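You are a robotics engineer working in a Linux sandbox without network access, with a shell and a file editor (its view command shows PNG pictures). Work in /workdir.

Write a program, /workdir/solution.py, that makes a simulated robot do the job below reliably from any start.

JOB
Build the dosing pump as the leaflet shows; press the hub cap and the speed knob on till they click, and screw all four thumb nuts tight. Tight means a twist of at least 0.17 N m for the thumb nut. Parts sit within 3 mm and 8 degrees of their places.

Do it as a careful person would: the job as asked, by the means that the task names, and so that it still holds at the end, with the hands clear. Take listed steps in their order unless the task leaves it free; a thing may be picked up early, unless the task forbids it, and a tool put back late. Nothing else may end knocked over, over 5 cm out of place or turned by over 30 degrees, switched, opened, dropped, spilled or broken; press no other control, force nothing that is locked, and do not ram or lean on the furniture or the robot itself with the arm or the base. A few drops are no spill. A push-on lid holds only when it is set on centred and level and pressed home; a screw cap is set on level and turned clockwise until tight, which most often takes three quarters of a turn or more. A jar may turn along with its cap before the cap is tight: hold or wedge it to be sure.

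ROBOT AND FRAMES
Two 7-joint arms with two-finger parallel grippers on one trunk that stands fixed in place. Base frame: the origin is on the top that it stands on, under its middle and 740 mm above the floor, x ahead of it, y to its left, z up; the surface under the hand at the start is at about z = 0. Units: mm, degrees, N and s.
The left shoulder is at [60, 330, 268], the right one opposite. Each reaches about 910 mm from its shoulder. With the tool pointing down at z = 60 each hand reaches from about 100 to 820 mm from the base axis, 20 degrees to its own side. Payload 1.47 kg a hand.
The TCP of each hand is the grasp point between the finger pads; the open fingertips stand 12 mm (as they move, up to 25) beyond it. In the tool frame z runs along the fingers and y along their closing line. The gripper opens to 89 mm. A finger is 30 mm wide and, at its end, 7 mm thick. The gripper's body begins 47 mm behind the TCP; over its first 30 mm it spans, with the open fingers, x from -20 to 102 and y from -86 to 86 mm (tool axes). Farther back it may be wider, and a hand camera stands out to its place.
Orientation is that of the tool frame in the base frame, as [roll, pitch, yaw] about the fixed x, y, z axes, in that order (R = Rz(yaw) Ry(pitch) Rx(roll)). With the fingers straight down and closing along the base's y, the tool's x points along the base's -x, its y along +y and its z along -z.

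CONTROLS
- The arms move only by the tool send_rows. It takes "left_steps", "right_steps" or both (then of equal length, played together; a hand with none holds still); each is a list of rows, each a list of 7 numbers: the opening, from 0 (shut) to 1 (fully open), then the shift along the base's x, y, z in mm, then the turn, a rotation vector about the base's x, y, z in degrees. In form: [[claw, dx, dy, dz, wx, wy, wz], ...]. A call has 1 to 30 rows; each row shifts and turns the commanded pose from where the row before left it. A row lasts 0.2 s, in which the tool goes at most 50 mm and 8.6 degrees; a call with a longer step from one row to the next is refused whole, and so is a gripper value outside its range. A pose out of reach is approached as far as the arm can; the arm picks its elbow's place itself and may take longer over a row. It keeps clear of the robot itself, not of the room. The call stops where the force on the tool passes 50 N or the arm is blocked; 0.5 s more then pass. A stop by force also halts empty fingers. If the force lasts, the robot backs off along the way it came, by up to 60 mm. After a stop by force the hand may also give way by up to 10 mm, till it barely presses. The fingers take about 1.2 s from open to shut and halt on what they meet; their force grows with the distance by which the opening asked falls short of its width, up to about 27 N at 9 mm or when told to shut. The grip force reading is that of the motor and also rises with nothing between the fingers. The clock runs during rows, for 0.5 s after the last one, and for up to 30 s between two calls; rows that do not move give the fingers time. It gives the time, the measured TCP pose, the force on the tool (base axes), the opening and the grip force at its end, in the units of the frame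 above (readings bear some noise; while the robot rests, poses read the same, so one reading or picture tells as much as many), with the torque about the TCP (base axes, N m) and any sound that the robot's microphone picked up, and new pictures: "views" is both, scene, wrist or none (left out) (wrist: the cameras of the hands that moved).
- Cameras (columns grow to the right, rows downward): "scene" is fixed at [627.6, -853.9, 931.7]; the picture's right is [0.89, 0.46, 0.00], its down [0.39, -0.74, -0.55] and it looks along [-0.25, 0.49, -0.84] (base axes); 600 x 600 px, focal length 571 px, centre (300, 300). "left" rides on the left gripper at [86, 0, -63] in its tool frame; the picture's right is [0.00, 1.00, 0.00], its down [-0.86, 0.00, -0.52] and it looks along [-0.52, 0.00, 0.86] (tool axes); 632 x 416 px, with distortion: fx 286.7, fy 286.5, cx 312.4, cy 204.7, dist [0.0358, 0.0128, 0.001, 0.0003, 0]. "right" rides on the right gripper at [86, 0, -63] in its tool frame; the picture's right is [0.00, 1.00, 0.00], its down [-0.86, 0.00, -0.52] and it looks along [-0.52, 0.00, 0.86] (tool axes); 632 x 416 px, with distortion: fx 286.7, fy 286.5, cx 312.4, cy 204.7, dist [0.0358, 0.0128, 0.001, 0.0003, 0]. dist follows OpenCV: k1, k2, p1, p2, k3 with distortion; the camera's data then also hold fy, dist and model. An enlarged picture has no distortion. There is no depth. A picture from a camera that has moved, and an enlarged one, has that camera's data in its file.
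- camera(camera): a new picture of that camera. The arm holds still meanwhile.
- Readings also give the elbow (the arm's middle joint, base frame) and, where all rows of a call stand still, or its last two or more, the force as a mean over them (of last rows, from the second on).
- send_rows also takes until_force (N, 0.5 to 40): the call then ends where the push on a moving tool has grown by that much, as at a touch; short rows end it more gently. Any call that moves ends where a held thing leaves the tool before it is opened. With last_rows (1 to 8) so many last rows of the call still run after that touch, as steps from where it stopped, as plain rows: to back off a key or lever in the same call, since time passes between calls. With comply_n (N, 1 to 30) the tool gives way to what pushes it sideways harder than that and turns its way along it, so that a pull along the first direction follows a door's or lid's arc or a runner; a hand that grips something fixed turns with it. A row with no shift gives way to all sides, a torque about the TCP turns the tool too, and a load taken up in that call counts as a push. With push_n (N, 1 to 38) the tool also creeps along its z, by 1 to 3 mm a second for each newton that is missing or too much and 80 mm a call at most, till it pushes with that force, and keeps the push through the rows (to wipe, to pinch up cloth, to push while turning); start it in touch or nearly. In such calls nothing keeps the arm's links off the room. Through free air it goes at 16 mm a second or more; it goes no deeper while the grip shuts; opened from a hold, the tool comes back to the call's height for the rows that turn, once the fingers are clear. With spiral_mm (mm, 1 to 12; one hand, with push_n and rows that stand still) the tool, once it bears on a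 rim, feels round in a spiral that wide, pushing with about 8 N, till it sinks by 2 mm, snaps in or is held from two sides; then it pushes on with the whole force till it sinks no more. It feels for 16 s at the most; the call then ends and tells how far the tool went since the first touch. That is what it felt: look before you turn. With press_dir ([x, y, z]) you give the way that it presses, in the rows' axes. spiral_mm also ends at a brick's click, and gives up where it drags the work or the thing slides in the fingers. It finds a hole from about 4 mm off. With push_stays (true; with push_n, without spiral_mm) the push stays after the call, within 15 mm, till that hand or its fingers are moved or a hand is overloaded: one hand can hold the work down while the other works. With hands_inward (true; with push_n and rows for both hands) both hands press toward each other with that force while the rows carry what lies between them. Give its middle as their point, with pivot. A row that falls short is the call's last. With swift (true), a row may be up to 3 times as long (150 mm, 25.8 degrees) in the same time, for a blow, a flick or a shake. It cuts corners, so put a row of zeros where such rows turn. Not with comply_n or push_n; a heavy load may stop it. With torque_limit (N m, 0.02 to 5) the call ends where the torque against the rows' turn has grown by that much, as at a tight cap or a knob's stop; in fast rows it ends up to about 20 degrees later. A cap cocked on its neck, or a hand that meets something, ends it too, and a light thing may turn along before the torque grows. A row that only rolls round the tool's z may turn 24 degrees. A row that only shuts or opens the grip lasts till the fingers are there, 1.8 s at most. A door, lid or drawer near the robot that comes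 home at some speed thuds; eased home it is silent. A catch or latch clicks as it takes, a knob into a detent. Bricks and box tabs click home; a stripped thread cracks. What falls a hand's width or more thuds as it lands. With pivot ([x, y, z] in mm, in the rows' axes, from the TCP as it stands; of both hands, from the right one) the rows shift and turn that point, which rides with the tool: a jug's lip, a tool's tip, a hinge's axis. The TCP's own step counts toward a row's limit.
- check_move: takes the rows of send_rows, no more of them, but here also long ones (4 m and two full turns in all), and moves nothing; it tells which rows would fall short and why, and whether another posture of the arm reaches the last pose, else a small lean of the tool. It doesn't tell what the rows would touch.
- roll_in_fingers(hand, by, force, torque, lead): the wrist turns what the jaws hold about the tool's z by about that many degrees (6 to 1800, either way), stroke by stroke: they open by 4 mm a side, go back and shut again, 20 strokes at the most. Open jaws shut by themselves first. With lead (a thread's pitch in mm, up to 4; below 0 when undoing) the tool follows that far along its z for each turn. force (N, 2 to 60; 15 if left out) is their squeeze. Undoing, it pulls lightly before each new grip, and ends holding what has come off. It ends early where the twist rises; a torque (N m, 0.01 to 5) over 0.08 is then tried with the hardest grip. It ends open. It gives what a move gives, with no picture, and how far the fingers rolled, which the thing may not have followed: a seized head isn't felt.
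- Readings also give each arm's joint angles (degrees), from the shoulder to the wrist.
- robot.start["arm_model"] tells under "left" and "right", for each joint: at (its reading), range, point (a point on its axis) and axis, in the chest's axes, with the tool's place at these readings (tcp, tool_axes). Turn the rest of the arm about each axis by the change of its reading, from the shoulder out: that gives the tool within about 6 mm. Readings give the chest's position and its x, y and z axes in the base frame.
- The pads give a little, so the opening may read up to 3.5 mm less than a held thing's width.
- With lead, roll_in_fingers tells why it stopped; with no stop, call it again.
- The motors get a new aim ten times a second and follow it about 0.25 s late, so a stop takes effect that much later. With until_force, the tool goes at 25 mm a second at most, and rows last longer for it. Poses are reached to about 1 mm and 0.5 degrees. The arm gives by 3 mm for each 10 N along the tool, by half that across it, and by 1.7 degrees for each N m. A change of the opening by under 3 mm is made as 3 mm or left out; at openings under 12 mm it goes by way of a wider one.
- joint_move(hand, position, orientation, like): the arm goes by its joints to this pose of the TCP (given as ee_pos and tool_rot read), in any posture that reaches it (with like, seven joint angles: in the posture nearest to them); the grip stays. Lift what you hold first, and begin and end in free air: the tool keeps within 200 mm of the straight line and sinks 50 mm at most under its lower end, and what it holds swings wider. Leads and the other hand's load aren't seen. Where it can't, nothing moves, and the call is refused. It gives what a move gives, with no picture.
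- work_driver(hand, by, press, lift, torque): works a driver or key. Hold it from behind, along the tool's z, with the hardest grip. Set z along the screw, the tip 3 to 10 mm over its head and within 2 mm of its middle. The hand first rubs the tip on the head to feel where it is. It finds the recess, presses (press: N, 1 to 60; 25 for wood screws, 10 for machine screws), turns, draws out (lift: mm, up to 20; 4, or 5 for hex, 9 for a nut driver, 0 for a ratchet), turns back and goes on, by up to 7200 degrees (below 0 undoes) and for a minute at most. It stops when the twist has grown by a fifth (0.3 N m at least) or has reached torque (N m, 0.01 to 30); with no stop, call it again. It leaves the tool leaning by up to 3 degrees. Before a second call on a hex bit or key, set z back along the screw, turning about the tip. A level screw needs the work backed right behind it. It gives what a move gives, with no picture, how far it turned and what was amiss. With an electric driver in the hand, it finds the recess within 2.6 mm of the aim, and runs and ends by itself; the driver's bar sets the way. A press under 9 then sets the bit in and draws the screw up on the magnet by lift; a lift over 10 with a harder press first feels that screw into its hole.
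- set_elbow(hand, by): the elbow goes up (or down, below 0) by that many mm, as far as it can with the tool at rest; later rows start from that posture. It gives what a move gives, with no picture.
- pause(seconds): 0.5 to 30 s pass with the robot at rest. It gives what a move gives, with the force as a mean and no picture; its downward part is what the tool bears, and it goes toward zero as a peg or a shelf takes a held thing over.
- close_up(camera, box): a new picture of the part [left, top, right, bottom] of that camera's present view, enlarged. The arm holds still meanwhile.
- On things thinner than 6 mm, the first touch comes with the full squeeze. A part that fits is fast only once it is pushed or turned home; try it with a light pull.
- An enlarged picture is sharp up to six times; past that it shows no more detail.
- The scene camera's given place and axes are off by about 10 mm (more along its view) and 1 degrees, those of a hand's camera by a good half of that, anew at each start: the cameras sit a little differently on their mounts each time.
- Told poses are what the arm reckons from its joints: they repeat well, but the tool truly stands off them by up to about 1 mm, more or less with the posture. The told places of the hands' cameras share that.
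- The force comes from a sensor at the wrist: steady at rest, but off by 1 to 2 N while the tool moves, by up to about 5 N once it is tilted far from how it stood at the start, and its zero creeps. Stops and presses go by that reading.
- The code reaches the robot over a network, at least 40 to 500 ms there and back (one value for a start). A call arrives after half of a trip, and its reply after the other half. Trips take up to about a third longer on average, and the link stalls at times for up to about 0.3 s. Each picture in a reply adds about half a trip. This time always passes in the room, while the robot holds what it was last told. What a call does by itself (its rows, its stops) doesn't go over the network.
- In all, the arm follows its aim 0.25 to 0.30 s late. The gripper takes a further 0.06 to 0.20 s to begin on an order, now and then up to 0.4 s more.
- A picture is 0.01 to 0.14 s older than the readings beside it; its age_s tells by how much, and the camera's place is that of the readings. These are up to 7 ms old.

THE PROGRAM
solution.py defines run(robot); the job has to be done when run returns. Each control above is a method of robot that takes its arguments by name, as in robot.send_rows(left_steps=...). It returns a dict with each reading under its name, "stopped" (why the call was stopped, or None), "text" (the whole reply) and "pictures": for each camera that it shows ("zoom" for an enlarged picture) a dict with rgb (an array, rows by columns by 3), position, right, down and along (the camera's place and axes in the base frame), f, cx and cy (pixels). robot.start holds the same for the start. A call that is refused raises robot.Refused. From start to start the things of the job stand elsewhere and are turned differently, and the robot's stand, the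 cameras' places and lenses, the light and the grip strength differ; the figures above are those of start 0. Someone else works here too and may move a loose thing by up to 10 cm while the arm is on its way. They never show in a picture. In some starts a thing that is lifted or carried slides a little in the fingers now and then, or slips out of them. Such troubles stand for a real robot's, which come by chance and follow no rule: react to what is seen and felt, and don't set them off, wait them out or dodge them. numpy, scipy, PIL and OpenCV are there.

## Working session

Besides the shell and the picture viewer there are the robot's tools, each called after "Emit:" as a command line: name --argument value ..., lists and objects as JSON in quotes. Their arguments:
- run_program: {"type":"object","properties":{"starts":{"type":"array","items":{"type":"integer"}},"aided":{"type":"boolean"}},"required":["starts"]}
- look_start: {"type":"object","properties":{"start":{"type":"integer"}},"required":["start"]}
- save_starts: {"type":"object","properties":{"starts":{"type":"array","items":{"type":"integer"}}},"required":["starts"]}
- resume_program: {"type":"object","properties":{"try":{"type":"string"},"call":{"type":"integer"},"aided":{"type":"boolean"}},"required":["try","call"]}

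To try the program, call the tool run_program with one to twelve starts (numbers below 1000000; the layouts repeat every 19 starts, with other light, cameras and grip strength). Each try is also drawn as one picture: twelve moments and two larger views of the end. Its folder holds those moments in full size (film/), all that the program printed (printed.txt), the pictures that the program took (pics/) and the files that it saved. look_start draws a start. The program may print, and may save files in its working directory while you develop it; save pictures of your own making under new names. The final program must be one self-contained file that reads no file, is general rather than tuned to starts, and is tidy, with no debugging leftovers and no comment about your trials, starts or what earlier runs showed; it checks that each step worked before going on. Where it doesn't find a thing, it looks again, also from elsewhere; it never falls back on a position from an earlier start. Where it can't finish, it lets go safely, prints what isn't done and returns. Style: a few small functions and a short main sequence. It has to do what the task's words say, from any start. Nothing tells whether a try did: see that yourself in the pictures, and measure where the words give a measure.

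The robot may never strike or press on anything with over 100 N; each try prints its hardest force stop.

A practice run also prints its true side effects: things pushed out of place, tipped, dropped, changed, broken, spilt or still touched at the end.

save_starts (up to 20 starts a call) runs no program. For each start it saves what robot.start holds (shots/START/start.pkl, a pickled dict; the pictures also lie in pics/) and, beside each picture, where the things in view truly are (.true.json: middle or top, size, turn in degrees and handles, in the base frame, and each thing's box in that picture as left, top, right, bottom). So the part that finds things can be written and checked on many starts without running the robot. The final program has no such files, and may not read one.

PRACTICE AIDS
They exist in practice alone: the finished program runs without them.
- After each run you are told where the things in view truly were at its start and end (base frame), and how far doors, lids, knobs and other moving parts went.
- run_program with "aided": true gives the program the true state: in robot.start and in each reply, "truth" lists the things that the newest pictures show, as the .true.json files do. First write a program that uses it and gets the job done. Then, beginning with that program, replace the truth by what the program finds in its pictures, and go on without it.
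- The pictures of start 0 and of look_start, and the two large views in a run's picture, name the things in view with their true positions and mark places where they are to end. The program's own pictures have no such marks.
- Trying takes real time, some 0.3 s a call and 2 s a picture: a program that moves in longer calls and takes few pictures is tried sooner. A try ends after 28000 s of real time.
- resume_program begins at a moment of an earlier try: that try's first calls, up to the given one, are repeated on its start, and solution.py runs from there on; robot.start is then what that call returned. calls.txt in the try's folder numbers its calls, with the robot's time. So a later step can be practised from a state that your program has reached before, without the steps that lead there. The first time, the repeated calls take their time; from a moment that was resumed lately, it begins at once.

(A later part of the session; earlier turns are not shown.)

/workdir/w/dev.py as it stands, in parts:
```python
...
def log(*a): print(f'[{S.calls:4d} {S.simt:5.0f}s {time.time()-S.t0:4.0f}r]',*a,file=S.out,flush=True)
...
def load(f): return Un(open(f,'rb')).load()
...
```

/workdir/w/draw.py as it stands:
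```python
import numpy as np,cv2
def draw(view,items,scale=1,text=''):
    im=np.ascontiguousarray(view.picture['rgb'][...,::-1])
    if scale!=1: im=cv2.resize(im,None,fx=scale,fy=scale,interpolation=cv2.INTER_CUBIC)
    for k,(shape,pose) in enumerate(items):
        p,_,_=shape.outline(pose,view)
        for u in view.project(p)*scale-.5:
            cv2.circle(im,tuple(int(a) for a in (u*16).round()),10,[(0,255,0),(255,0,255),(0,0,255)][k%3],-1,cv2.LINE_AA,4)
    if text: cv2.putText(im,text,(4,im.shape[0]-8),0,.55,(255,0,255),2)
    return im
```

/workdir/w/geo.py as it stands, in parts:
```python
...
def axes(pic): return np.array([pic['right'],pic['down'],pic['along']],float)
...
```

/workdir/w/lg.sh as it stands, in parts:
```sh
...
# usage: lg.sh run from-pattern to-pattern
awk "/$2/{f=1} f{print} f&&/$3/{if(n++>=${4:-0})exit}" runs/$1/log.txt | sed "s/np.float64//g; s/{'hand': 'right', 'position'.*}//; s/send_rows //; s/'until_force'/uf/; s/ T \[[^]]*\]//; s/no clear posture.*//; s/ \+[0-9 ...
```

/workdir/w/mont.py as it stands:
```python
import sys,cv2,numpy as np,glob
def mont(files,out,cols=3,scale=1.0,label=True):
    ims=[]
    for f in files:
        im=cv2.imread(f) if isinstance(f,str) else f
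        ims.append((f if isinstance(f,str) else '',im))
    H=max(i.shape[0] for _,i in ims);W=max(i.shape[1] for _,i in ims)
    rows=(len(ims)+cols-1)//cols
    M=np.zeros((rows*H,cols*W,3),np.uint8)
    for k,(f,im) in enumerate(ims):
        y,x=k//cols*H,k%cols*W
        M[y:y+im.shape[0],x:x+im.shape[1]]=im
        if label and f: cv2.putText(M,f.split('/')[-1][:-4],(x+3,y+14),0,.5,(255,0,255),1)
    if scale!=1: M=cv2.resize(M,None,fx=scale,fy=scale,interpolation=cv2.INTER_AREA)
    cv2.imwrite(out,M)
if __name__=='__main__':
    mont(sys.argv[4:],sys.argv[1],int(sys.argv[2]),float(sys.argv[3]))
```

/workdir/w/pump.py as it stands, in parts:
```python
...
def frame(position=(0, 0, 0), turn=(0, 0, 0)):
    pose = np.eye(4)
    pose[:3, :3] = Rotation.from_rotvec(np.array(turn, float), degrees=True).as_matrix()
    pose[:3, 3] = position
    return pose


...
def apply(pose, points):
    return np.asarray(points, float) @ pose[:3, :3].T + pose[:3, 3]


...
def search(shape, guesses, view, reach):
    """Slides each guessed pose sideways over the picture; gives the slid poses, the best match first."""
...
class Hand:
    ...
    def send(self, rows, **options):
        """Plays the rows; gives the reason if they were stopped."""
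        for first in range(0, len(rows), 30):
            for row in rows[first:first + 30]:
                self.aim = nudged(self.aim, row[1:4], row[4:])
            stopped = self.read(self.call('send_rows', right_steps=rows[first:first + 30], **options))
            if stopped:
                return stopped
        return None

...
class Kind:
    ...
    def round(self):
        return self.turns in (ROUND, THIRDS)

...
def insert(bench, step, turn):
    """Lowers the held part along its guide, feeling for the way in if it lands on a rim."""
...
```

```bash
cd /workdir && grep -n "KNOB\|examine speed\|Trying" runs/025_start49/log.txt | cut -c1-210 | head -60; grep -n "KNOB\|examine speed" runs/025_start54/log.txt runs/025_start56/log.txt | cut -c1-230
```

```text
121:[ 105   179s  270r]   fit#56 KNOB (524.4,-589.8,26.7 y-131.3 l90.0) d=[-8.4   7.14  5.  ] t=[ 44.54 -98.38 -98.38] share=0.17 len=166
122:[ 105   179s  272r]   fit#57 KNOB (519.5,-582.9,27.3 y139.5 l92.0) d=[ 7.63  7.85 -1.5 ] t=[-21.33  40.82 -83.28] share=0.27 len=114
123:[ 105   179s  272r] examine speed knob [ 526.  -591.    12.7] -> None
125:[ 108   183s  275r]   fit#58 KNOB (518.4,-579.6,26.7 y139.2 l90.0) d=[14.31  2.18  5.  ] t=[ 38.52 103.58 103.58] share=0.25 len=114
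126:[ 108   183s  277r]   fit#59 KNOB (540.7,-554.0,26.5 y-39.5 l88.2) d=[10.57 12.   -1.65] t=[-41.28 -17.33  88.99] share=0.30 len=129
127:[ 108   183s  277r] examine speed knob [ 510.  -575.    12.7] -> None
129:[ 111   188s  280r]   fit#60 KNOB (771.4,-527.9,26.7 y-130.3 l90.0) d=[ 2.56 -5.08  5.  ] t=[ 45.23 -97.75 -97.75] share=0.27 len=158
130:[ 111   188s  282r]   fit#61 KNOB (771.8,-528.4,26.5 y-130.1 l87.4) d=[ 0.43 -0.4  -1.35] t=[-42.04  18.29 -89.29] share=0.44 len=158
131:[ 111   188s  282r] examine speed knob [ 762.  -517.    12.7] -> None
133:[ 114   193s  285r]   fit#62 KNOB (606.4,-702.3,26.7 y-130.9 l90.0) d=[-20.38 -17.43   5.  ] t=[ 44.8  -98.14 -98.14] share=0.18 len=166
134:[ 114   193s  287r]   fit#63 KNOB (604.6,-704.0,29.7 y136.3 l99.4) d=[10.77 -0.86 -0.26] t=[-28.66  33.8  -87.8 ] share=0.25 len=114
135:[ 114   193s  287r] examine speed knob [ 620.  -679.    12.7] -> None
137:[ 117   197s  291r]   fit#64 KNOB (542.0,-550.5,26.7 y-40.9 l90.0) d=[ -1.93 -22.26   5.  ] t=[ 85.82 -31.98 -31.98] share=0.29 len=123
138:[ 117   197s  293r]   fit#65 KNOB (531.3,-558.9,17.8 y-1.1 l25.2) d=[-0.96 -1.69 -0.33] t=[-21.36  25.13   3.79] share=0.31 len=179
139:[ 117   197s  293r] examine speed knob [ 538.  -535.    12.7] -> None
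141:[ 120   202s  298r]   fit#66 KNOB (660.5,-426.9,26.7 y139.9 l90.0) d=[20.29 -7.05  5.  ] t=[ 37.94 104.05 104.05] share=0.22 len=145
142:[ 120   202s  300r]   fit#67 KNOB (682.8,-403.8,27.0 y-38.4 l78.3) d=[10.67  9.66  0.14] t=[   4.91    6.1  -179.05] share=0.48 len=121
143:[ 120   202s  300r] examine speed knob [ 646.  -413.    12.7] -> ('speed knob', array([ 676.95, -410.4 ,   28.81]), '(682.8,-403.8,27.0 y-38.4 l78.3)')
829:[ 742   896s  957r]   fit#312 KNOB (677.7,-409.9,27.0 y-38.4 l78.3) d=[-5.07 -6.13  0.  ] t=[ 0. -0.  0.] share=0.06 len=207
830:Trying again, since the speed knob is not where it was.
833:[ 749   908s  965r]   fit#313 KNOB (656.6,-425.3,14.7 y149.6 l90.0) d=[-15.79  -7.14   5.  ] t=[ 29.92 110.16 110.16] share=0.14 len=147
834:[ 749   908s  966r]   fit#314 KNOB (666.4,-425.7,26.7 y-130.7 l90.0) d=[-17.38  -9.47   5.  ] t=[ 44.96 -97.99 -97.99] share=0.18 len=154
835:[ 749   908s  967r]   fit#315 KNOB (677.8,-411.6,25.5 y-45.4 l73.1) d=[12.59  1.73  0.37] t=[-7.1   8.51 68.89] share=0.29 len=158
836:[ 749   908s  967r] examine speed knob [ 676.95 -410.4     0.7 ] -> None
840:[ 758   920s  976r]   fit#316 KNOB (521.6,-587.6,26.7 y-131.4 l90.0) d=[ 8.82 -4.68  5.  ] t=[ 44.42 -98.49 -98.49] share=0.19 len=165
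841:[ 758   920s  978r]   fit#317 KNOB (507.0,-593.0,29.9 y135.8 l99.6) d=[-1.97 -4.63 -0.08] t=[-28.83  35.19 -87.8 ] share=0.41 len=158
842:[ 758   920s  978r] examine speed knob [ 506.  -577.    12.7] -> None
844:[ 761   924s  982r]   fit#318 KNOB (662.6,-405.9,26.7 y-17.8 l90.0) d=[11.86  0.56  5.  ] t=[ 89.21 -13.96 -13.96] share=0.24 len=158
845:[ 761   924s  984r]   fit#319 KNOB (653.4,-423.5,30.1 y136.1 l102.8) d=[-0.84 -2.35 -0.35] t=[ 22.47 -25.57 150.99] share=0.33 len=114
846:[ 761   924s  984r] examine speed knob [ 648.  -415.    12.7] -> None
848:[ 764   929s  987r]   fit#320 KNOB (757.9,-521.9,26.7 y138.6 l90.0) d=[1.89 3.87 5.  ] t=[ 38.99 103.19 103.19] share=0.29 len=114
849:[ 764   929s  989r]   fit#321 KNOB (758.0,-521.8,26.9 y138.9 l89.3) d=[ 0.09  0.1  -1.11] t=[  6.74 -15.54  85.37] share=0.39 len=140
850:[ 764   929s  989r] examine speed knob [ 762.  -519.    12.7] -> None
852:[ 767   934s  992r]   fit#322 KNOB (623.2,-677.3,26.7 y49.3 l90.0) d=[ 8.04 -4.15  5.  ] t=[83.91 38.48 38.48] share=0.18 len=158
853:[ 767   934s  994r]   fit#323 KNOB (637.0,-688.8,25.7 y-132.1 l67.3) d=[ 0.72 -0.12  0.96] t=[-17.01  42.4  -84.4 ] share=0.42 len=158
854:[ 767   934s  994r] examine speed knob [ 622.  -679.    12.7] -> None
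856:[ 770   939s  997r]   fit#324 KNOB (495.9,-553.8,22.8 y139.0 l90.0) d=[-10.22   7.97   5.  ] t=[ 38.67 103.45 103.45] share=0.14 len=141
857:[ 770   939s  998r]   fit#325 KNOB (492.2,-552.0,14.7 y138.9 l90.0) d=[-13.91   9.79   5.  ] t=[ 38.73 103.41 103.41] share=0.14 len=142
858:[ 770   939s  998r]   fit#326 KNOB (485.7,-568.4,26.7 y139.4 l90.0) d=[-20.4   -6.58   5.  ] t=[ 38.39 103.69 103.69] share=0.13 len=144
859:[ 770   939s 1000r]   fit#327 KNOB (509.4,-560.4,20.7 y-131.9 l63.9) d=[ 1.55 -8.08  0.33] t=[-17.46  45.98 -83.05] share=0.46 len=158
860:[ 770   939s 1000r] examine speed knob [ 512.  -555.    12.7] -> ('speed knob', array([ 503.33, -555.11,   24.67]), '(509.4,-560.4,20.7 y-131.9 l63.9)')
864:[ 775   949s 1008r]   fit#328 KNOB (512.2,-561.0,20.7 y-131.7 l63.9) d=[ 2.79 -0.55  0.  ] t=[-0.    0.    0.17] share=0.09 len=165
865:Trying again, since the speed knob is not where it was.
868:[ 782   959s 1016r]   fit#329 KNOB (491.6,-552.4,14.7 y138.9 l90.0) d=[-5.83  9.46  5.  ] t=[ 38.74 103.4  103.4 ] share=0.14 len=141
869:[ 782   959s 1017r]   fit#330 KNOB (493.2,-559.2,26.7 y139.0 l90.0) d=[-4.25  2.69  5.  ] t=[ 38.7  103.43 103.43] share=0.14 len=141
870:[ 782   959s 1019r]   fit#331 KNOB (509.9,-562.2,24.8 y-131.8 l64.8) d=[ 4.73 -4.37 -0.01] t=[ 10.2  -15.61  84.53] share=0.46 len=158
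871:[ 782   959s 1019r] examine speed knob [ 503.33 -555.11    8.83] -> ('speed knob', array([ 503.81, -556.79,   28.66]), '(509.9,-562.2,24.8 y-131.8 l64.8)')
875:[ 787   968s 1026r]   fit#332 KNOB (509.0,-564.9,24.8 y-131.6 l64.8) d=[-0.97 -2.73  0.  ] t=[ 0.   -0.    0.21] share=0.09 len=165
876:Trying again, since the speed knob is not where it was.
888:[ 817  1001s 1051r]   fit#333 KNOB (273.4,-380.6,0.7 y0.1 l0.0) d=[-2.59  0.43  0.  ] t=[0.   0.   0.13] share=0.60 len=182
889:[ 817  1001s 1051r] examine speed knob [ 276.  -381.     0.7] -> ('speed knob', array([ 273.41, -380.57,    9.7 ]), '(273.4,-380.6,0.7 y0.1 l0.0)')
894:[ 823  1020s 1072r]   fit#334 KNOB (273.0,-380.4,0.7 y0.0 l0.0) d=[-0.42  0.15  0.  ] t=[ 0.    0.   -0.11] share=0.69 len=170
897:Trying again, since the speed knob was not gripped.
900:[ 834  1038s 1082r]   fit#335 KNOB (284.3,-370.2,14.7 y132.0 l90.0) d=[17.62 16.37  5.  ] t=[44.01 98.86 98.86] share=0.19 len=88
901:[ 834  1038s 1083r]   fit#336 KNOB (296.1,-360.0,16.7 y136.1 l94.1) d=[11.38 10.51 -0.14] t=[-15.05 -12.46 176.31] share=0.97 len=72
902:[ 834  1038s 1083r] examine speed knob [ 273.41 -380.57    0.7 ] -> ('speed knob', array([ 302.42, -353.7 ,   16.1 ]), '(296.1,-360.0,16.7 y136.1 l94.1)')
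905:Trying again, since the speed knob cannot be gripped where it lies.
runs/025_start54/log.txt:197:[ 214   330s  409r]   fit#70 KNOB (769.7,-524.7,25.5 y39.9 l90.0) d=[ -8.53 -20.62   5.  ] t=[86.01 31.23 31.23] share=0.39 len=114
runs/025_start54/log.txt:198:[ 214   330s  411r]   fit#71 KNOB (791.8,-527.9,26.1 y-140.2 l90.7) d=[10.57 10.64 -1.04] t=[ 23.98 -11.67 174.88] share=0.48 len=158
runs/025_start54/log.txt:199:[ 214   330s  411r] examine speed knob [ 784.   -511.     11.49] -> ('speed knob', array([ 786.04, -520.98,   26.  ]), '(791.8,-527.9,26.1 y-140.2 l90.7)')
runs/025_start56/log.txt:118:[ 104   198s  240r]   fit#52 KNOB (291.1,13.2,-0.0 y-0.2 l0.0) d=[-0.87  0.16  0.  ] t=[ 0.    0.   -0.22] share=0.50 len=210
runs/025_start56/log.txt:119:[ 104   198s  243r]   fit#53 KNOB (293.4,15.9,19.9 y-1.6 l160.1) d=[-0.    0.72 -2.15] t=[143.72   3.91 -19.25] share=0.39 len=130
runs/025_start56/log.txt:120:[ 104   198s  243r] examine speed knob [292.    13.     0.03] -> ('speed knob', array([291.13,  13.16,   9.  ]), '(291.1,13.2,-0.0 y-0.2 l0.0)')
runs/025_start56/log.txt:497:[ 516   834s  795r]   fit#137 KNOB (291.0,12.8,0.0 y-0.1 l0.0) d=[-1.04 -0.16  0.  ] t=[ 0.    0.   -0.13] share=0.51 len=210
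runs/025_start56/log.txt:498:[ 516   834s  797r]   fit#138 KNOB (293.4,15.7,20.1 y-1.3 l158.0) d=[-0.11  0.67 -1.81] t=[142.33   5.24 -21.28] share=0.42 len=125
runs/025_start56/log.txt:499:[ 516   834s  797r] examine speed knob [292.    13.     0.03] -> ('speed knob', array([290.96,  12.84,   9.  ]), '(291.0,12.8,0.0 y-0.1 l0.0)')
runs/025_start56/log.txt:1143:[ 835  1356s 1212r]   fit#447 KNOB (291.2,13.0,0.0 y-119.9 l0.0) d=[0.24 0.11 0.  ] t=[0.   0.   0.28] share=0.55 len=206
runs/025_start56/log.txt:1154:[ 844  1368s 1222r]   fit#450 KNOB (398.1,-272.4,147.5 y-164.9 l0.7) d=[-0.55  0.4  -0.05] t=[-0.2   0.82  0.14] share=0.62 len=163
runs/025_start56/log.txt:1166:[ 852  1384s 1248r]   fit#451 KNOB (398.8,-272.8,64.2 y-164.7 l0.4) d=[ 0.3  -0.35  0.05] t=[0.08 0.4  0.1 ] share=0.72 len=207
```

```bash
cd /workdir && python3 w/mont.py w/m1.png 4 0.6 runs/025_start49/fit067.jpg runs/025_start49/fit327.jpg runs/025_start49/fit333.jpg runs/025_start49/fit334.jpg runs/025_start49/fit336.jpg runs/025_start54/fit071.jpg runs/025_start56/fit052.jpg runs/025_start56/fit450.jpg; tail -n 12 runs/025_start49/log.txt | cut -c1-220; ls runs/025_start49 | grep -v "^fit\|^view\|^cp_"
```

```text
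[ 834  1038s 1083r]   fit#336 KNOB (296.1,-360.0,16.7 y136.1 l94.1) d=[11.38 10.51 -0.14] t=[-15.05 -12.46 176.31] share=0.97 len=72
[ 834  1038s 1083r] examine speed knob [ 273.41 -380.57    0.7 ] -> ('speed knob', array([ 302.42, -353.7 ,   16.1 ]), '(296.1,-360.0,16.7 y136.1 l94.1)')
[ 834  1038s 1083r] direct speed knob (296.1,-360.0,16.7 y136.1 l94.1) None
[ 834  1038s 1094r] righting speed knob (296.1,-360.0,16.7 y136.1 l94.1) None
Trying again, since the speed knob cannot be gripped where it lies.
[ 838  1056s 1101r]   joint_move n=0 {'hand': 'right', 'position': [429.83961988369543, -417.28491028971547, 340.0], 'orientation': [180.0, 1.2722218725854067e-14, -13.279241324018221], 'like': [-13.279241324018207, -15,
[ 838  1056s 1101r] direct speed knob (296.1,-360.0,16.7 y136.1 l94.1) None
[ 838  1056s 1110r] righting speed knob (296.1,-360.0,16.7 y136.1 l94.1) None
Stopped, since the speed knob cannot be gripped where it lies. Not done: speed knob
[ 841  1070s 1115r]   joint_move n=0 {'hand': 'right', 'position': [429.74568432737243, -417.6819760343201, 340.0], 'orientation': [180.0, 2.5444437451708134e-14, -13.340762798389664], 'like': [-13.340762798389637, -15, 
[ 843  1071s 1116r]   joint_move n=0 {'hand': 'right', 'position': [429.74568432737243, -417.6819760343201, 340.0], 'orientation': [180.0, 2.5444437451708134e-14, -13.340762798389664], 'like': [-13.340762798389637, -15, 
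[ 843  1071s 1116r] END
calls.txt
film
film.png
log.txt
pics
printed.txt
solution.py
```

View /workdir/w/m1.png

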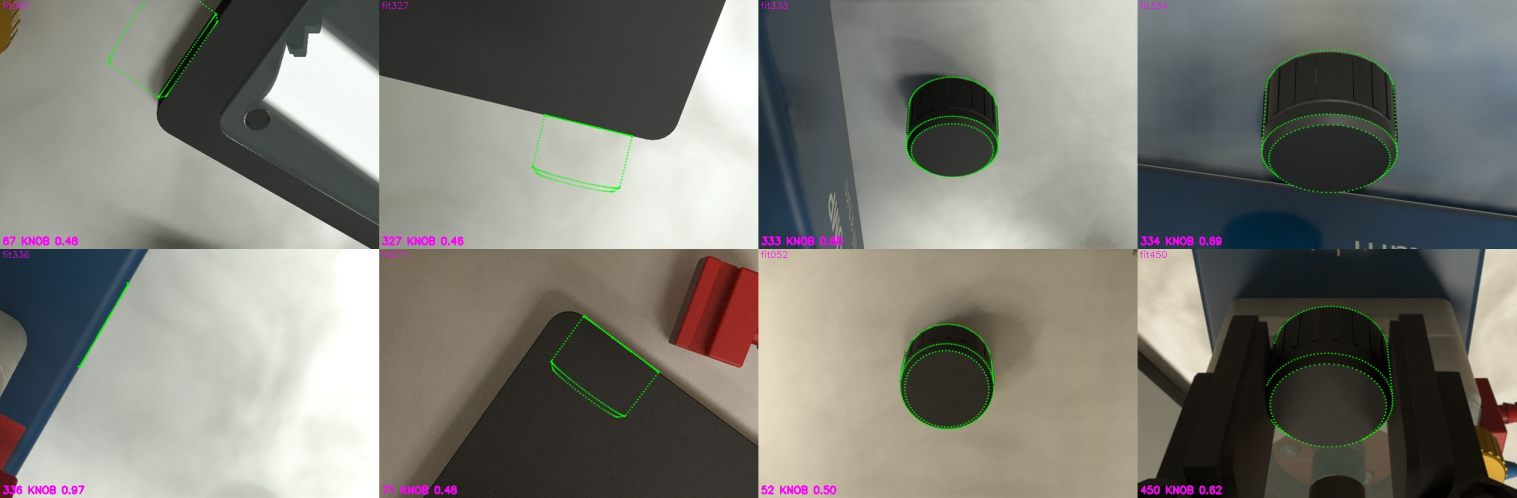

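```bash
cd /workdir && grep -n "Trying\|=== STEP" runs/025_start53/log.txt | head; n=$(grep -n "is not in its place" runs/025_start53/log.txt | head -1 | cut -d: -f1); sed -n "$((n-32)),$((n+22))p" runs/025_start53/log.txt | sed "s/np.float64//g; s/send_rows //; s/'until_force'/uf/" | cut -c1-260; echo; grep -h "spiral" runs/02[35]*/log.txt | cut -c1-420
```

```text
129:[ 107   161s  255r] === STEP 0 thrust washer
148:[ 128   187s  277r] === STEP 1 drive disc
167:[ 149   216s  305r] === STEP 2 roller pin
187:[ 171   240s  325r] === STEP 3 roller pin
206:[ 192   262s  343r] === STEP 4 roller pin
230:Trying again, since the roller pin is not in its place.
244:Trying again, since the roller pin was not gripped.
269:Trying again, since the roller pin was not gripped.
365:Trying again, since the roller pin was not gripped.
387:Trying again, since the roller pin was not gripped.
[ 186   253s  336r] hold [ 5.08  0.08 44.7 ] axis [ -0.15   0.46 -57.3 ] w 8.1
[ 186   253s  336r] aim (325.6,-239.0,114.9 roll106 tilt-0.3 wr283)
[ 188   258s  339r]   n=8 {uf: 8} [ 325.5 -238.9  116.6] w 8.1 F [ 0.   0.3 -0.1] T [-0.04 -0.01 -0.01] 
[ 188   258s  339r]   feel left 0.4 off goal [-0.13  0.11  1.65] [-0.06  0.15  0.14]
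[ 189   259s  340r]   n=3 {uf: 6} [ 325.9 -238.6  114.2] w 8.1 F [-0.1  0.5  0.5] T [-0.08  0.02 -0.01] stopped in row 3 TOUCH
[ 189   259s  340r]   feel left 2.3 off goal [ 0.27  0.41 -0.75] [-0.04  0.12  0.1 ]
[ 192   262s  343r]   fit#78 PIN (328.1,-243.0,70.0 y124.6 l0.5) d=[ 0.1  -0.17 -0.35] t=[ 0.26  0.13 -0.03] share=0.80 len=64
[ 192   262s  343r] CHECKPOINT 4 call 192
[ 192   262s  343r] === STEP 4 roller pin
[ 194   262s  343r] direct roller pin (194.1,-138.8,5.0 y-0.1 l0.0) ('pick', '(191.6,-143.1,49.9 roll185 tilt-0.0 wr229)', 'turn', 315)
[ 197   267s  346r]   travel -> (190.7,-143.5,109.7 roll185 tilt-0.1 wr228) [ 56. -42.  -2. 173.  -1.  50.  -4.]
[ 198   267s  346r]   fit#79 PIN (193.9,-138.8,5.0 y-120.1 l0.0) d=[-0.18 -0.03  0.  ] t=[ 0.    0.   -0.02] share=0.78 len=66
[ 200   270s  348r]   n=7 {uf: 6} [ 191.4 -143.2   49.4] w 13.5 F [ 0.   0.2 -0.5] T [-0.03  0.    0.  ] 
[ 200   270s  348r]   feel left 0.5 off goal [ 0.01 -0.03 -0.47] [ 0.01  0.22 -0.35]
[ 202   273s  350r] taken w 8.1 hold [ 4.8  0.  44.8] nominal [ 5.    0.   44.87]
[ 205   277s  353r]   set_elbow n=0 {'hand': 'right', 'by': 100} [ 338.1 -281.3  192.7] w 8.1 F [ 0.1  0.3 -0.2] T [-0.06  0.01 -0.02] J [ 24. -37. -13. 155.  -9.  62. -47.] OOR: row 1
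[ 205   277s  353r]   travel -> (338.1,-281.3,192.7 roll235 tilt0.0 wr283) [ 24. -37. -13. 155.  -9.  62. -47.]
[ 206   277s  354r]   fit#80 LANDMARKS (343.8,-256.8,1.2 y-70.3 l0.0) d=[0.2  0.04 0.12] t=[0.   0.   0.11] share=0.75 len=380
[ 207   277s  355r]   fit#81 DRIVE (344.3,-256.4,67.5 y-70.2 l0.2) d=[0.11 0.05 0.09] t=[-0.   -0.    0.08] share=0.71 len=320
[ 208   277s  355r]   fit#82 PIN (340.3,-276.8,148.0 y-115.4 l0.6) d=[0.37 0.04 0.06] t=[ 0.14  0.47 -0.  ] share=0.83 len=48
[ 208   277s  355r] hold [ 4.97  0.16 44.74] axis [  0.08   0.49 -57.3 ] w 8.1
[ 208   277s  355r] aim (338.0,-281.6,115.2 roll235 tilt0.2 wr280)
[ 210   281s  359r]   n=9 {uf: 8} [ 338.5 -281.4  119.2] w 8.1 F [-1.8 -0.8  4.7] T [-0.06  0.12  0.  ] 
[ 211   282s  360r]   feel left 2.1 off goal [0.3  0.08 3.53] [ 0.13 -0.09  0.19]
[ 212   292s  375r]   n=3 {'push_n': 10, 'spiral_mm': 3} [ 335.5 -277.   113. ] w 8.1 F [0.8 2.5 0.4] T [ 0.03 -0.14  0.01] the right tool went since the first touch: [-3.6, 4.7, -1.4] | stopped in row 3 (right hand): it sank and bears again, or is held from t
[ 213   293s  376r]   n=1 {uf: 4} [ 335.5 -276.9  112.6] w 8.1 F [1.6 1.5 0.9] T [-0.03 -0.17 -0.01] 
[ 213   293s  376r]   feel left 0.4 off goal [-2.5   4.68 -2.57] [-0.44 -0.85  0.59]
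[ 216   296s  380r]   fit#83 PIN (340.5,-277.2,70.6 y-115.2 l0.2) d=[ 0.03 -0.07  0.22] t=[ 0.02 -0.05  0.  ] share=0.11 len=65
[ 218   297s  381r]   travel -> (340.3,-277.7,165.7 roll210 tilt0.0 wr284) [ 18. -34.  -8. 158.  -6.  56. -26.]
[ 219   297s  382r]   fit#84 PIN (340.5,-277.1,70.1 y-115.3 l0.0) d=[ 0.    0.13 -0.22] t=[-0.14 -0.06 -0.01] share=0.15 len=69
[ 221   299s  382r]   travel -> (339.7,-277.4,166.0 roll240 tilt-0.2 wr285) [ 25. -34. -14. 158.  -9.  57. -52.]
[ 222   299s  383r]   fit#85 PIN (340.5,-277.1,70.2 y-115.2 l0.2) d=[ 0.03  0.03 -0.12] t=[-0.    0.05 -0.  ] share=0.10 len=64
Trying again, since the roller pin is not in its place.
[ 226   305s  386r]   joint_move n=0 {'hand': 'right', 'position': [433.4974786736625, -260.0026184459946, 340.0], 'orientation': [180.0, 2.5444437451708134e-14, 10.614706171951036], 'like': [10.614706171951054, -15, 0, 110, 0, 95, 0]} [ 433.9 -260.1  340.6] w
[ 228   307s  387r]   travel -> (338.1,-272.3,211.9 roll180 tilt-0.1 wr285) [  2. -38.   9. 152.   6.  65.  -6.]
[ 229   307s  388r]   fit#86 PIN (316.6,-267.0,117.2 y20.0 l90.0) d=[-15.85 -11.27 -14.  ] t=[89.   15.72 15.72] share=0.28 len=101
[ 229   307s  388r]   fit#87 PIN (340.8,-269.9,76.4 y-0.0 l0.0) d=[2.2  2.71 0.  ] t=[ 0.  0. -0.] share=0.34 len=81
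[ 229   307s  388r]   fit#88 PIN (316.6,-294.6,5.0 y0.0 l0.0) d=[-21.96 -21.96   0.  ] t=[0. 0. 0.] share=0.00 len=0
[ 229   307s  390r]   fit#89 PIN (347.7,-278.2,77.4 y1.3 l17.6) d=[ 3.38 -4.18  0.44] t=[-35.22 -11.46  -2.31] share=0.45 len=89
[ 229   307s  390r] examine roller pin [ 338.56 -272.64   76.39] -> ('roller pin', array([ 344.14, -274.12,   94.58]), '(347.7,-278.2,77.4 y1.3 l17.6)')
[ 229   307s  390r] direct roller pin (347.7,-278.2,77.4 y1.3 l17.6) None
[ 230   307s  428r] righting roller pin (347.7,-278.2,77.4 y1.3 l17.6) ('pick', '(344.1,-276.1,111.5 roll259 tilt-0.0 wr289)', 'w', (14.5), 'tipping', 13, 'cost', (1.9))
[ 233   340s  431r]   travel -> (343.8,-276.6,171.0 roll259 tilt-0.1 wr290) [ 19. -33.  -8. 156.  -5.  57. -75.]
[ 234   340s  431r]   fit#90 PIN (344.6,-275.1,77.4 y1.2 l17.6) d=[-3.05  3.18  0.  ] t=[-0.   -0.   -0.03] share=0.51 len=55
[ 236   342s  433r]   n=6 {uf: 6} [ 340.8 -273.3  111.1] w 20.7 F [ 0.2  0.4 -0.2] T [-0.06  0.02  0.  ] 
[ 236   342s  433r]   feel left 0.6 off goal [ 2.8   8.28 -4.07] [-0.1   0.1   0.03]
Trying again, since the roller pin was not gripped.
[ 243   353s  442r]   joint_move n=0 {'hand': 'right', 'position': [432.5548521348837, -255.1475975619021, 340.0], 'orientation': [180.0, 2.5444437451708134e-14, 11.360413323965217], 'like': [11.360413323965219, -15, 0, 110, 0, 95, 0]} [ 432.4 -255.3  339.7] w
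[ 245   355s  443r]   travel -> (343.8,-274.0,213.3 roll180 tilt-0.2 wr290) [  1. -36.   9. 151.   6.  65.  -5.]
[ 246   355s  444r]   fit#91 PIN (317.0,-267.8,117.2 y19.7 l90.0) d=[-21.1  -10.65 -14.  ] t=[89.03 15.48 15.48] share=0.40 len=101
[ 246   355s  445r]   fit#92 PIN (346.8,-270.9,76.4 y0.0 l0.0) d=[2.71 3.23 0.  ] t=[0.   0.   0.02] share=0.35 len=81
[ 246   355s  445r]   fit#93 PIN (322.2,-296.1,5.0 y0.0 l0.0) d=[-21.96 -21.96   0.  ] t=[0. 0. 0.] share=0.00 len=0
[ 246   355s  445r]   fit#94 PIN (346.8,-270.9,76.3 y0.0 l0.0) d=[2.66 3.23 0.  ] t=[0.   0.   0.01] share=0.35 len=81
[ 246   355s  449r]   fit#95 PIN (317.7,-266.4,119.0 y22.3 l87.6) d=[ 1.22  1.67 -3.09] t=[-16.84 -19.96  -2.03] share=0.41 len=106
[ 246   355s  449r] examine roller pin [ 344.14 -274.12   76.38] -> None

[ 826   957s  877r]   send_rows n=3 {'push_n': 10, 'spiral_mm': 3} [ 376.4 -349.2   93.6] w 27.7 F [0.3 0.2 1.1] T [-0.03  0.11 -0.02] the right tool went since the first touch: [-0.7, 0.1, -10.3] | stopped in row 3 (right hand): it sank and bears again, or is held from two sides; the commanded pose is now the measured one
[ 178   274s  260r]   send_rows n=3 {'push_n': 10, 'spiral_mm': 3} [ 324.1 -393.   108.1] w 8.0 F [-0.9 -0.1 10.8] T [-0.06  0.14  0.02] the right tool went since the first touch: [0.5, 0.7, -9.9]
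[ 200   321s  307r]   send_rows n=3 {'push_n': 10, 'spiral_mm': 3} [ 295.3 -356.3  108.2] w 8.0 F [-0.1 -0.3  8.2] T [-0.15  0.03 -0.03] the right tool went since the first touch: [-0.8, 1.8, -5.3]
[ 188   318s  351r]   send_rows n=3 {'push_n': 10, 'spiral_mm': 3} [ 507.4 -223.2  112.2] w 8.0 F [ 0.  -0.4  1.3] T [0.07 0.02 0.01] the right tool went since the first touch: [-1.3, -1.6, -5.2] | stopped in row 3 (right hand): it sank and bears again, or is held from two sides; the commanded pose is now the measured one
[ 682   942s  965r]   send_rows n=3 {'push_n': 10, 'spiral_mm': 3} [ 330.5 -378.2   93.2] w 27.8 F [-0.2  1.2  2.4] T [-0.2   0.04  0.  ] the right tool went since the first touch: [-1.5, 0.0, -11.1] | stopped in row 3 (right hand): it sank and bears again, or is held from two sides; the commanded pose is now the measured one
[ 212   292s  375r]   send_rows n=3 {'push_n': 10, 'spiral_mm': 3} [ 335.5 -277.   113. ] w 8.1 F [0.8 2.5 0.4] T [ 0.03 -0.14  0.01] the right tool went since the first touch: [-3.6, 4.7, -1.4] | stopped in row 3 (right hand): it sank and bears again, or is held from two sides; the commanded pose is now the measured one
[ 323   494s  553r]   send_rows n=3 {'push_n': 10, 'spiral_mm': 3} [ 315.3 -372.   109.8] w 8.1 F [ 2.4 -4.1  7.3] T [-0.16 -0.08  0.06] the right tool went since the first touch: [0.9, 1.6, -2.9]
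[ 848  1379s 1240r]   send_rows n=3 {'push_n': 10, 'spiral_mm': 3} [ 398.7 -273.2   93.5] w 27.6 F [-0.2 -0.5  0.8] T [0.14 0.04 0.04] the right tool went since the first touch: [-1.2, -0.3, -10.7] | hardest press of base, trunk or arm so far: 56 N | stops so far: 1 | stopped in row 3 (right hand): it sank and bears again, or is held from two sides; the commanded pose is now the measured one
```

```bash
cd /workdir && grep -l "hardest press" runs/*/log.txt; n=$(grep -n "hardest press" runs/025_start56/log.txt | head -1 | cut -d: -f1); sed -n "$((n-25)),$((n+8))p" runs/025_start56/log.txt | sed "s/np.float64//g; s/send_rows //; s/'until_force'/uf/; s/{'hand': 'right', 'position'.*}//" | cut -c1-330
```

```text
runs/025_start56/log.txt
[ 508   817s  778r]   travel -> (678.7,-621.1,139.5 roll180 tilt0.2 wr683) [-19.  50. -11.  58.   9.  72.  -4.]
[ 509   817s  782r]   fit#135 FITTING (678.0,-616.9,0.0 y173.0 l0.0) d=[ 0.36  6.78 -0.  ] t=[  0.     0.   172.99] share=0.63 len=295
[ 509   817s  782r] examine inlet fitting [ 678.   -621.      0.03] -> ('inlet fitting', array([ 678.36, -614.22,   14.5 ]), '(678.0,-616.9,0.0 y173.0 l0.0)')
[ 511   823s  785r]   travel -> (517.8,-677.4,139.8 roll180 tilt0.1 wr574) [-23.  26. -17.  99.   9.  57.  -6.]
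[ 512   823s  788r]   fit#136 FITTING (516.3,-673.8,-0.0 y-109.9 l0.0) d=[-4.27  4.1   0.  ] t=[  -0.     -0.   -109.86] share=0.66 len=261
[ 512   823s  788r] examine outlet fitting [ 518.   -677.      0.03] -> ('outlet fitting', array([ 513.73, -672.9 ,   14.5 ]), '(516.3,-673.8,-0.0 y-109.9 l0.0)')
[ 515   834s  794r]   set_elbow n=0 {'hand': 'right', 'by': 100} [292.4  12.5 125.5] w 27.6 F [ 0.1 -0.3 -0.2] T [0.07 0.01 0.01] J [ 29.  -2.  27. 137.   1.  45.  -1.] OOR: row 1
[ 515   834s  794r]   travel -> (292.4,12.5,125.5 roll180 tilt-0.2 wr415) [ 29.  -2.  27. 137.   1.  45.  -1.]
[ 516   834s  795r]   fit#137 KNOB (291.0,12.8,0.0 y-0.1 l0.0) d=[-1.04 -0.16  0.  ] t=[ 0.    0.   -0.13] share=0.51 len=210
[ 516   834s  797r]   fit#138 KNOB (293.4,15.7,20.1 y-1.3 l158.0) d=[-0.11  0.67 -1.81] t=[142.33   5.24 -21.28] share=0.42 len=125
[ 516   834s  797r] examine speed knob [292.    13.     0.03] -> ('speed knob', array([290.96,  12.84,   9.  ]), '(291.0,12.8,0.0 y-0.1 l0.0)')
[ 516   834s  797r] direct hub cap (33.5,-217.5,13.0 y0.1 l180.0) None
[ 517   834s  803r]   check: (row 9: the arm would meet the robot's body; short by 5.0 mm and 1.0 degrees; another posture of the arm reaches the last pose)
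[ 518   834s  804r]   check: (row 8: the arm would meet the robot's body; short by 18.0 mm and 3.0 degrees; another posture of the arm reaches the last pose)
[ 519   834s  805r] righting hub cap (33.5,-217.5,13.0 y0.1 l180.0) ('pick', '(40.4,-205.4,30.4 roll159 tilt-22.0 wr225)', 'w', (22.0), 'tipping', 90, 'cost', (6.5))
[ 523   849s  808r]   set_elbow n=0 {'hand': 'right', 'by': 100} [  51.5 -185.6   86.8] w 27.6 F [-0.3  0.  -0.3] T [ 0.02 -0.03  0.02] J [ 71. -39.  13. 173.  16.  67.  10.] OOR: row 1
[ 523   849s  808r]   travel -> (51.5,-185.6,86.8 roll161 tilt-21.9 wr246) [ 71. -39.  13. 173.  16.  67.  10.]
[ 524   849s  809r]   fit#139 CAP (33.6,-217.4,13.0 y0.1 l180.0) d=[0.17 0.07 0.  ] t=[-0.   -0.    0.03] share=0.71 len=184
[ 526   853s  811r]   n=7 {uf: 6} [  39.7 -204.7   29.3] w 27.6 F [-0.1  0.3 -0.4] T [-0.03 -0.01  0.02] 
[ 526   853s  811r]   feel left 1.5 off goal [-0.91  0.61 -1.06] [-0.05 -0.08  0.21]
[ 528   857s  814r] taken w 22.1 hold [-6.94  0.   20.6 ] nominal [-6.43  0.   21.32]
[ 532   866s  820r]   set_elbow n=0 {'hand': 'right', 'by': 100} [ 372.6 -617.5   85. ] w 22.1 F [-0.1 -0.4 -0.7] T [ 0.01 -0.1   0.07] J [  91.  -41. -167.  153.  -61.  -66.  -17.] 
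[ 532   866s  820r]   travel -> (372.6,-617.5,85.0 roll250 tilt68.1 wr238) [  91.  -41. -167.  153.  -61.  -66.  -17.]
[ 533   866s  821r]   fit#140 CAP (389.3,-620.5,70.8 y-100.4 l90.1) d=[ 0.47  0.18 -0.09] t=[-0.24  0.29  0.39] share=0.61 len=149
[ 533   866s  821r] hold [-6.84 -0.22 21.03] axis [21.24 -0.39 53.22] w 22.1
[ 535   872s  825r]   n=12 {uf: 3} [ 368.4 -622.8   40.4] w 22.1 F [-0.3 -0.2 -1. ] T [-0.01 -0.15  0.04] the right forearm leant on something, up to 56 N | hardest press of base, trunk or arm so far: 56 N | stops so far: 1 | stopped in row 11 (right hand): the arm was blocked (forearm on something outside); the commanded pose i
[ 535   872s  825r]   feel left 19.4 off goal [-4.72 -4.79 18.24] [-0.36  0.25  0.13]
[ 536   874s  826r]   n=2 {} [ 368.4 -622.8   40.4] w 27.6 F [-0.3 -0.2 -0.9] T [-0.01 -0.15  0.04] hardest press of base, trunk or arm so far: 56 N | stops so far: 1
[ 537   876s  827r]   n=4 {} [ 368.  -622.   100.2] w 27.6 F [-0.2 -0.3 -0.5] T [ 0.01 -0.09  0.05] hardest press of base, trunk or arm so far: 56 N | stops so far: 1
[ 539   880s  829r]   n=12 {} [ 391.1 -627.   119.2] w 27.6 F [ 0.3 -0.1 -0.1] T [0.05 0.02 0.01] hardest press of base, trunk or arm so far: 56 N | stops so far: 1
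[ 540   882s  830r]   set_elbow n=0 {'hand': 'right', 'by': 100} [ 391.5 -627.4  119.1] w 27.6 F [ 0.   0.1 -0.5] T [0.01 0.   0.01] J [  98.   -6. -139.  131.   -5.   45.    4.] OOR: row 1 | hardest press of base, trunk or arm so far: 56 N | stops so far: 1
[ 540   882s  830r]   travel -> (391.5,-627.4,119.1 roll180 tilt-0.1 wr446) [  98.   -6. -139.  131.   -5.   45.    4.]
[ 541   882s  831r]   fit#141 CAP (409.1,-628.5,13.0 y0.1 l180.0) d=[17.69 -1.36  0.  ] t=[180.     0.08   0.  ] share=0.68 len=213
[ 541   882s  831r] examine hub cap [ 391.42 -627.17    0.03] -> ('hub cap', array([ 409.11, -628.53,    6.5 ]), '(409.1,-628.5,13.0 y0.1 l180.0)')
```

```bash
cd /workdir && ls shots | head -3; cat > w/fk.py <<'EOF'
import sys,pickle; sys.path.insert(0,'/workdir/w')
from dev import *
import glob
st=pickle.load(open(sorted(glob.glob('/workdir/shots/*/start.pkl'))[0],'rb'))
M=st['arm_model']['right']
chest=np.array(st['chest position'])
def fk(q):
    T=np.eye(4); pts=[]; axes=[]
    for j,a in zip(M['joints'],q):
        p=np.array(j['point'])+chest; ax=np.array(j['axis'])
        pts.append(P.apply(T,p)); axes.append(T[:3,:3]@ax)
        T=T@P.frame(p,ax*(a-j['at']))@P.frame(-p)
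    return np.array(pts),np.array(axes),P.apply(T,np.array(M['tcp'])+chest)
if __name__=='__main__':
    print(M)
    for q in ([91,-41,-167,153,-61,-66,-17],[0,-15,0,110,0,95,0]):
        p,a,t=fk(q); print(np.c_[p,a],t)
EOF
python3 w/fk.py; grep -h "tilt6[0-9]\|tilt5[0-9]" runs/02[2-5]*/log.txt | grep "travel" | cut -c18-140; ls runs/025_start56/film; cat runs/025_start56/calls.txt | sed -n '530,537p' | cut -c1-200
```

```text
0
1
10
{'at': [-59.67, -21.5, 21.47, 113.08, 7.68, 87.1, 140.03], 'range': [[-175.0, 175.0], [-116.0, 118.0], [-175.0, 175.0], [-3.0, 181.0], [-175.0, 175.0], [-95.0, 178.0], [-175.0, 175.0]], 'point': [[60.0, -330.0, 0.0], [60.0, -330.0, 0.0], [5.8, -237.3, 272.6], [45.3, -266.8, 290.6], [317.2, -481.1, 349.8], [317.2, -481.1, 349.8], [375.3, -529.9, 252.8]], 'axis': [[0.0, 0.0, 1.0], [0.8631, 0.505, 0.0], [-0.1851, 0.3164, 0.9304], [0.6313, 0.7639, -0.1342], [0.7655, -0.6415, -0.0509], [0.6423, 0.7665, -0.0007], [-0.0006, -0.0004, -1.0]], 'slides': [False, False, False, False, False, False, False], 'tcp': [375.3, -530.0, 103.0], 'tool_axes': [[-1.0, -0.0001, 0.0006], [-0.0001, 1.0, -0.0004], [-0.0006, -0.0004, -1.0]]}
r]   travel -> (403.1,-646.0,85.7 roll244 tilt68.1 wr270) [-142.   86.   75.  157.   16.  -29. -111.]
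r]   travel -> (5.7,-183.3,48.2 roll28 tilt68.3 wr332) [ 60. -47. 116. 157.   8.  66. 136.]
r]   travel -> (526.6,-383.9,83.2 roll278 tilt67.7 wr420) [-111.   94.   72.  136.  -43.   31.  -71.]
r]   travel -> (526.8,-382.4,85.3 roll278 tilt67.7 wr419) [ -46.   24.   15.  132.   79.   64. -152.]
r]   travel -> (402.7,-646.0,86.0 roll244 tilt68.0 wr270) [  37.  -82. -112.  134. -170.    2.   71.]
r]   travel -> (403.1,-646.3,84.1 roll243 tilt67.7 wr270) [  -5.   19.  -53.  151.  128.   68. -155.]
r]   travel -> (404.1,-647.1,85.8 roll243 tilt67.9 wr271) [ -55.   12.   -4.  149.  124.   57. -162.]
r]   travel -> (527.5,-329.3,82.9 roll279 tilt68.0 wr419) [ -57.   28.   33.  132.   74.   57. -151.]
r]   travel -> (525.5,-384.8,83.6 roll278 tilt68.1 wr418) [ -55.   25.   24.  132.   77.   61. -152.]
r]   travel -> (407.2,-646.6,84.5 roll243 tilt68.0 wr272) [ -73.   13.   14.  148.  124.   54. -165.]
r]   travel -> (437.2,-466.0,82.9 roll285 tilt67.8 wr367) [ -55.   16.    4.  143.   79.   69. -158.]
r]   travel -> (375.2,-617.1,85.5 roll249 tilt67.8 wr238) [ -24.    8.  -37.  157.  123.   62. -162.]
r]   travel -> (372.6,-617.5,85.0 roll250 tilt68.1 wr238) [  91.  -41. -167.  153.  -61.  -66.  -17.]
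r]   travel -> (335.1,-628.8,47.5 roll270 tilt68.0 wr297) [  89.  -20. -164.  149.   98.   61. -168.]
r]   travel -> (376.5,-618.8,84.0 roll248 tilt68.0 wr239) [  93.   -8. -155.  156.  122.   56. -167.]
00_0s.png
01_47s.png
02_90s.png
03_145s.png
04_233s.png
05_322s.png
06_503s.png
07_654s.png
08_811s.png
09_1001s.png
10_1171s.png
11_1404s.png
530 858.2 s check_move
531 863.6 s send_rows
532 865.7 s set_elbow
533 866.1 s close_up
534 868.5 s send_rows
535 872.3 s send_rows
536 874.0 s send_rows
537 875.8 s send_rowsTraceback (most recent call last):
  File "/workdir/w/fk.py", line 17, in <module>
    p,a,t=fk(q); print(np.c_[p,a],t)
          ~~^^^
  File "/workdir/w/fk.py", line 9, in fk
    for j,a in zip(M['joints'],q):
                   ~^^^^^^^^^^
KeyError: 'joints'
```

```bash
cd /workdir && cat > w/fk.py <<'EOF'
import sys,pickle; sys.path.insert(0,'/workdir/w')
from dev import *
import glob,re
st=pickle.load(open('/workdir/shots/0/start.pkl','rb'))
M=st['arm_model']['right']
chest=np.array(st['chest position'])
def fk(q):
    T=np.eye(4); pts=[]; axes=[]
    for p,ax,a0,a in zip(M['point'],M['axis'],M['at'],q):
        p=np.array(p)+chest; ax=np.array(ax)
        pts.append(P.apply(T,p)); axes.append(T[:3,:3]@ax)
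        T=T@P.frame(p,ax*(a-a0))@P.frame(-p)
    return np.array(pts),np.array(axes),P.apply(T,np.array(M['tcp'])+chest)
if __name__=='__main__':
    for q in ([91,-41,-167,153,-61,-66,-17],[0,-15,0,110,0,95,0]):
        p,a,t=fk(q); print(np.c_[p,a],t)
    for f in sorted(glob.glob('/workdir/runs/02[2-5]*/log.txt')):
        for l in open(f):
            m=re.search(r'travel -> (\(.*\)) \[(.*)\]',l)
            if m:
                q=np.array(m[2].split(),float); p,a,t=fk(q)
                if min(p[3,2],p[4,2])<260: print(f[14:25],m[1],q,'elbow',p[3].round(),'wrist',p[4].round())
EOF
python3 w/fk.py
```

```text
[[  60.   -329.9   267.9     0.      0.      1.  ]
 [  60.   -329.9   267.9    -1.     -0.02    0.  ]
 [  63.33 -522.09  489.02    0.01   -0.66    0.75]
 [  75.79 -560.54  455.54    0.97    0.19    0.15]
 [ 126.07 -547.55  108.18    0.1     0.25   -0.96]
 [ 126.07 -547.55  108.18    0.28    0.92    0.27]
 [ 237.2  -590.59  139.24    0.91   -0.17   -0.37]] [ 373.79 -615.81   83.14]
[[  60.   -329.9   267.9     0.      0.      1.  ]
 [  60.   -329.9   267.9    -0.      1.      0.  ]
 [ -15.83 -329.87  550.9    -0.26    0.      0.97]
 [  34.83 -329.88  564.59   -0.      1.     -0.  ]
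 [ 382.86 -329.88  611.9     1.      0.     -0.09]
 [ 382.86 -329.88  611.9    -0.      1.     -0.  ]
 [ 440.78 -329.9   503.22   -0.17   -0.     -0.98]] [ 414.7  -329.86  355.71]
023_start20 (403.1,-646.0,85.7 roll244 tilt68.1 wr270) [-142.   86.   75.  157.   16.  -29. -111.] elbow [-140. -550.  275.] wrist [ 203. -534.  202.]
023_start20 (5.7,-183.3,48.2 roll28 tilt68.3 wr332) [ 60. -47. 116. 157.   8.  66. 136.] elbow [ -96. -506.  451.] wrist [-182. -286.  191.]
023_start30 (526.6,-383.9,83.2 roll278 tilt67.7 wr420) [-111.   94.   72.  136.  -43.   31.  -71.] elbow [   2. -620.  231.] wrist [ 334. -534.  154.]
023_start30 (526.8,-382.4,85.3 roll278 tilt67.7 wr419) [ -46.   24.   15.  132.   79.   64. -152.] elbow [ 185. -440.  515.] wrist [ 381. -529.  238.]
023_start31 (241.4,-255.8,229.8 roll46 tilt39.9 wr272) [-18. -97.  59. 157.  27.  91.  63.] elbow [-206. -196.  259.] wrist [ 105. -112.  399.]
023_start31 (402.7,-646.0,86.0 roll244 tilt68.0 wr270) [  37.  -82. -112.  134. -170.    2.   71.] elbow [-145. -545.  289.] wrist [ 154. -668.  152.]
023_start31 (403.1,-646.3,84.1 roll243 tilt67.7 wr270) [  -5.   19.  -53.  151.  128.   68. -155.] elbow [ 181. -383.  535.] wrist [ 212. -573.  241.]
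025_start39 (404.1,-647.1,85.8 roll243 tilt67.9 wr271) [ -55.   12.   -4.  149.  124.   57. -162.] elbow [ 121. -424.  544.] wrist [ 213. -584.  245.]
025_start47 (527.5,-329.3,82.9 roll279 tilt68.0 wr419) [ -57.   28.   33.  132.   74.   57. -151.] elbow [ 180. -462.  506.] wrist [ 400. -494.  234.]
025_start49 (525.5,-384.8,83.6 roll278 tilt68.1 wr418) [ -55.   25.   24.  132.   77.   61. -152.] elbow [ 173. -455.  513.] wrist [ 379. -532.  239.]
025_start49 (407.2,-646.6,84.5 roll243 tilt68.0 wr272) [ -73.   13.   14.  148.  124.   54. -165.] elbow [ 106. -437.  542.] wrist [ 215. -589.  245.]
025_start54 (437.2,-466.0,82.9 roll285 tilt67.8 wr367) [ -55.   16.    4.  143.   79.   69. -158.] elbow [ 138. -435.  535.] wrist [ 265. -584.  243.]
025_start56 (375.2,-617.1,85.5 roll249 tilt67.8 wr238) [ -24.    8.  -37.  157.  123.   62. -162.] elbow [ 122. -392.  552.] wrist [ 184. -555.  247.]
025_start56 (372.6,-617.5,85.0 roll250 tilt68.1 wr238) [  91.  -41. -167.  153.  -61.  -66.  -17.] elbow [  76. -561.  456.] wrist [ 126. -548.  108.]
025_start56 (335.1,-628.8,47.5 roll270 tilt68.0 wr297) [  89.  -20. -164.  149.   98.   61. -168.] elbow [  72. -478.  526.] wrist [ 136. -611.  208.]
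025_start56 (376.5,-618.8,84.0 roll248 tilt68.0 wr239) [  93.   -8. -155.  156.  122.   56. -167.] elbow [  87. -417.  552.] wrist [ 183. -561.  246.]
```

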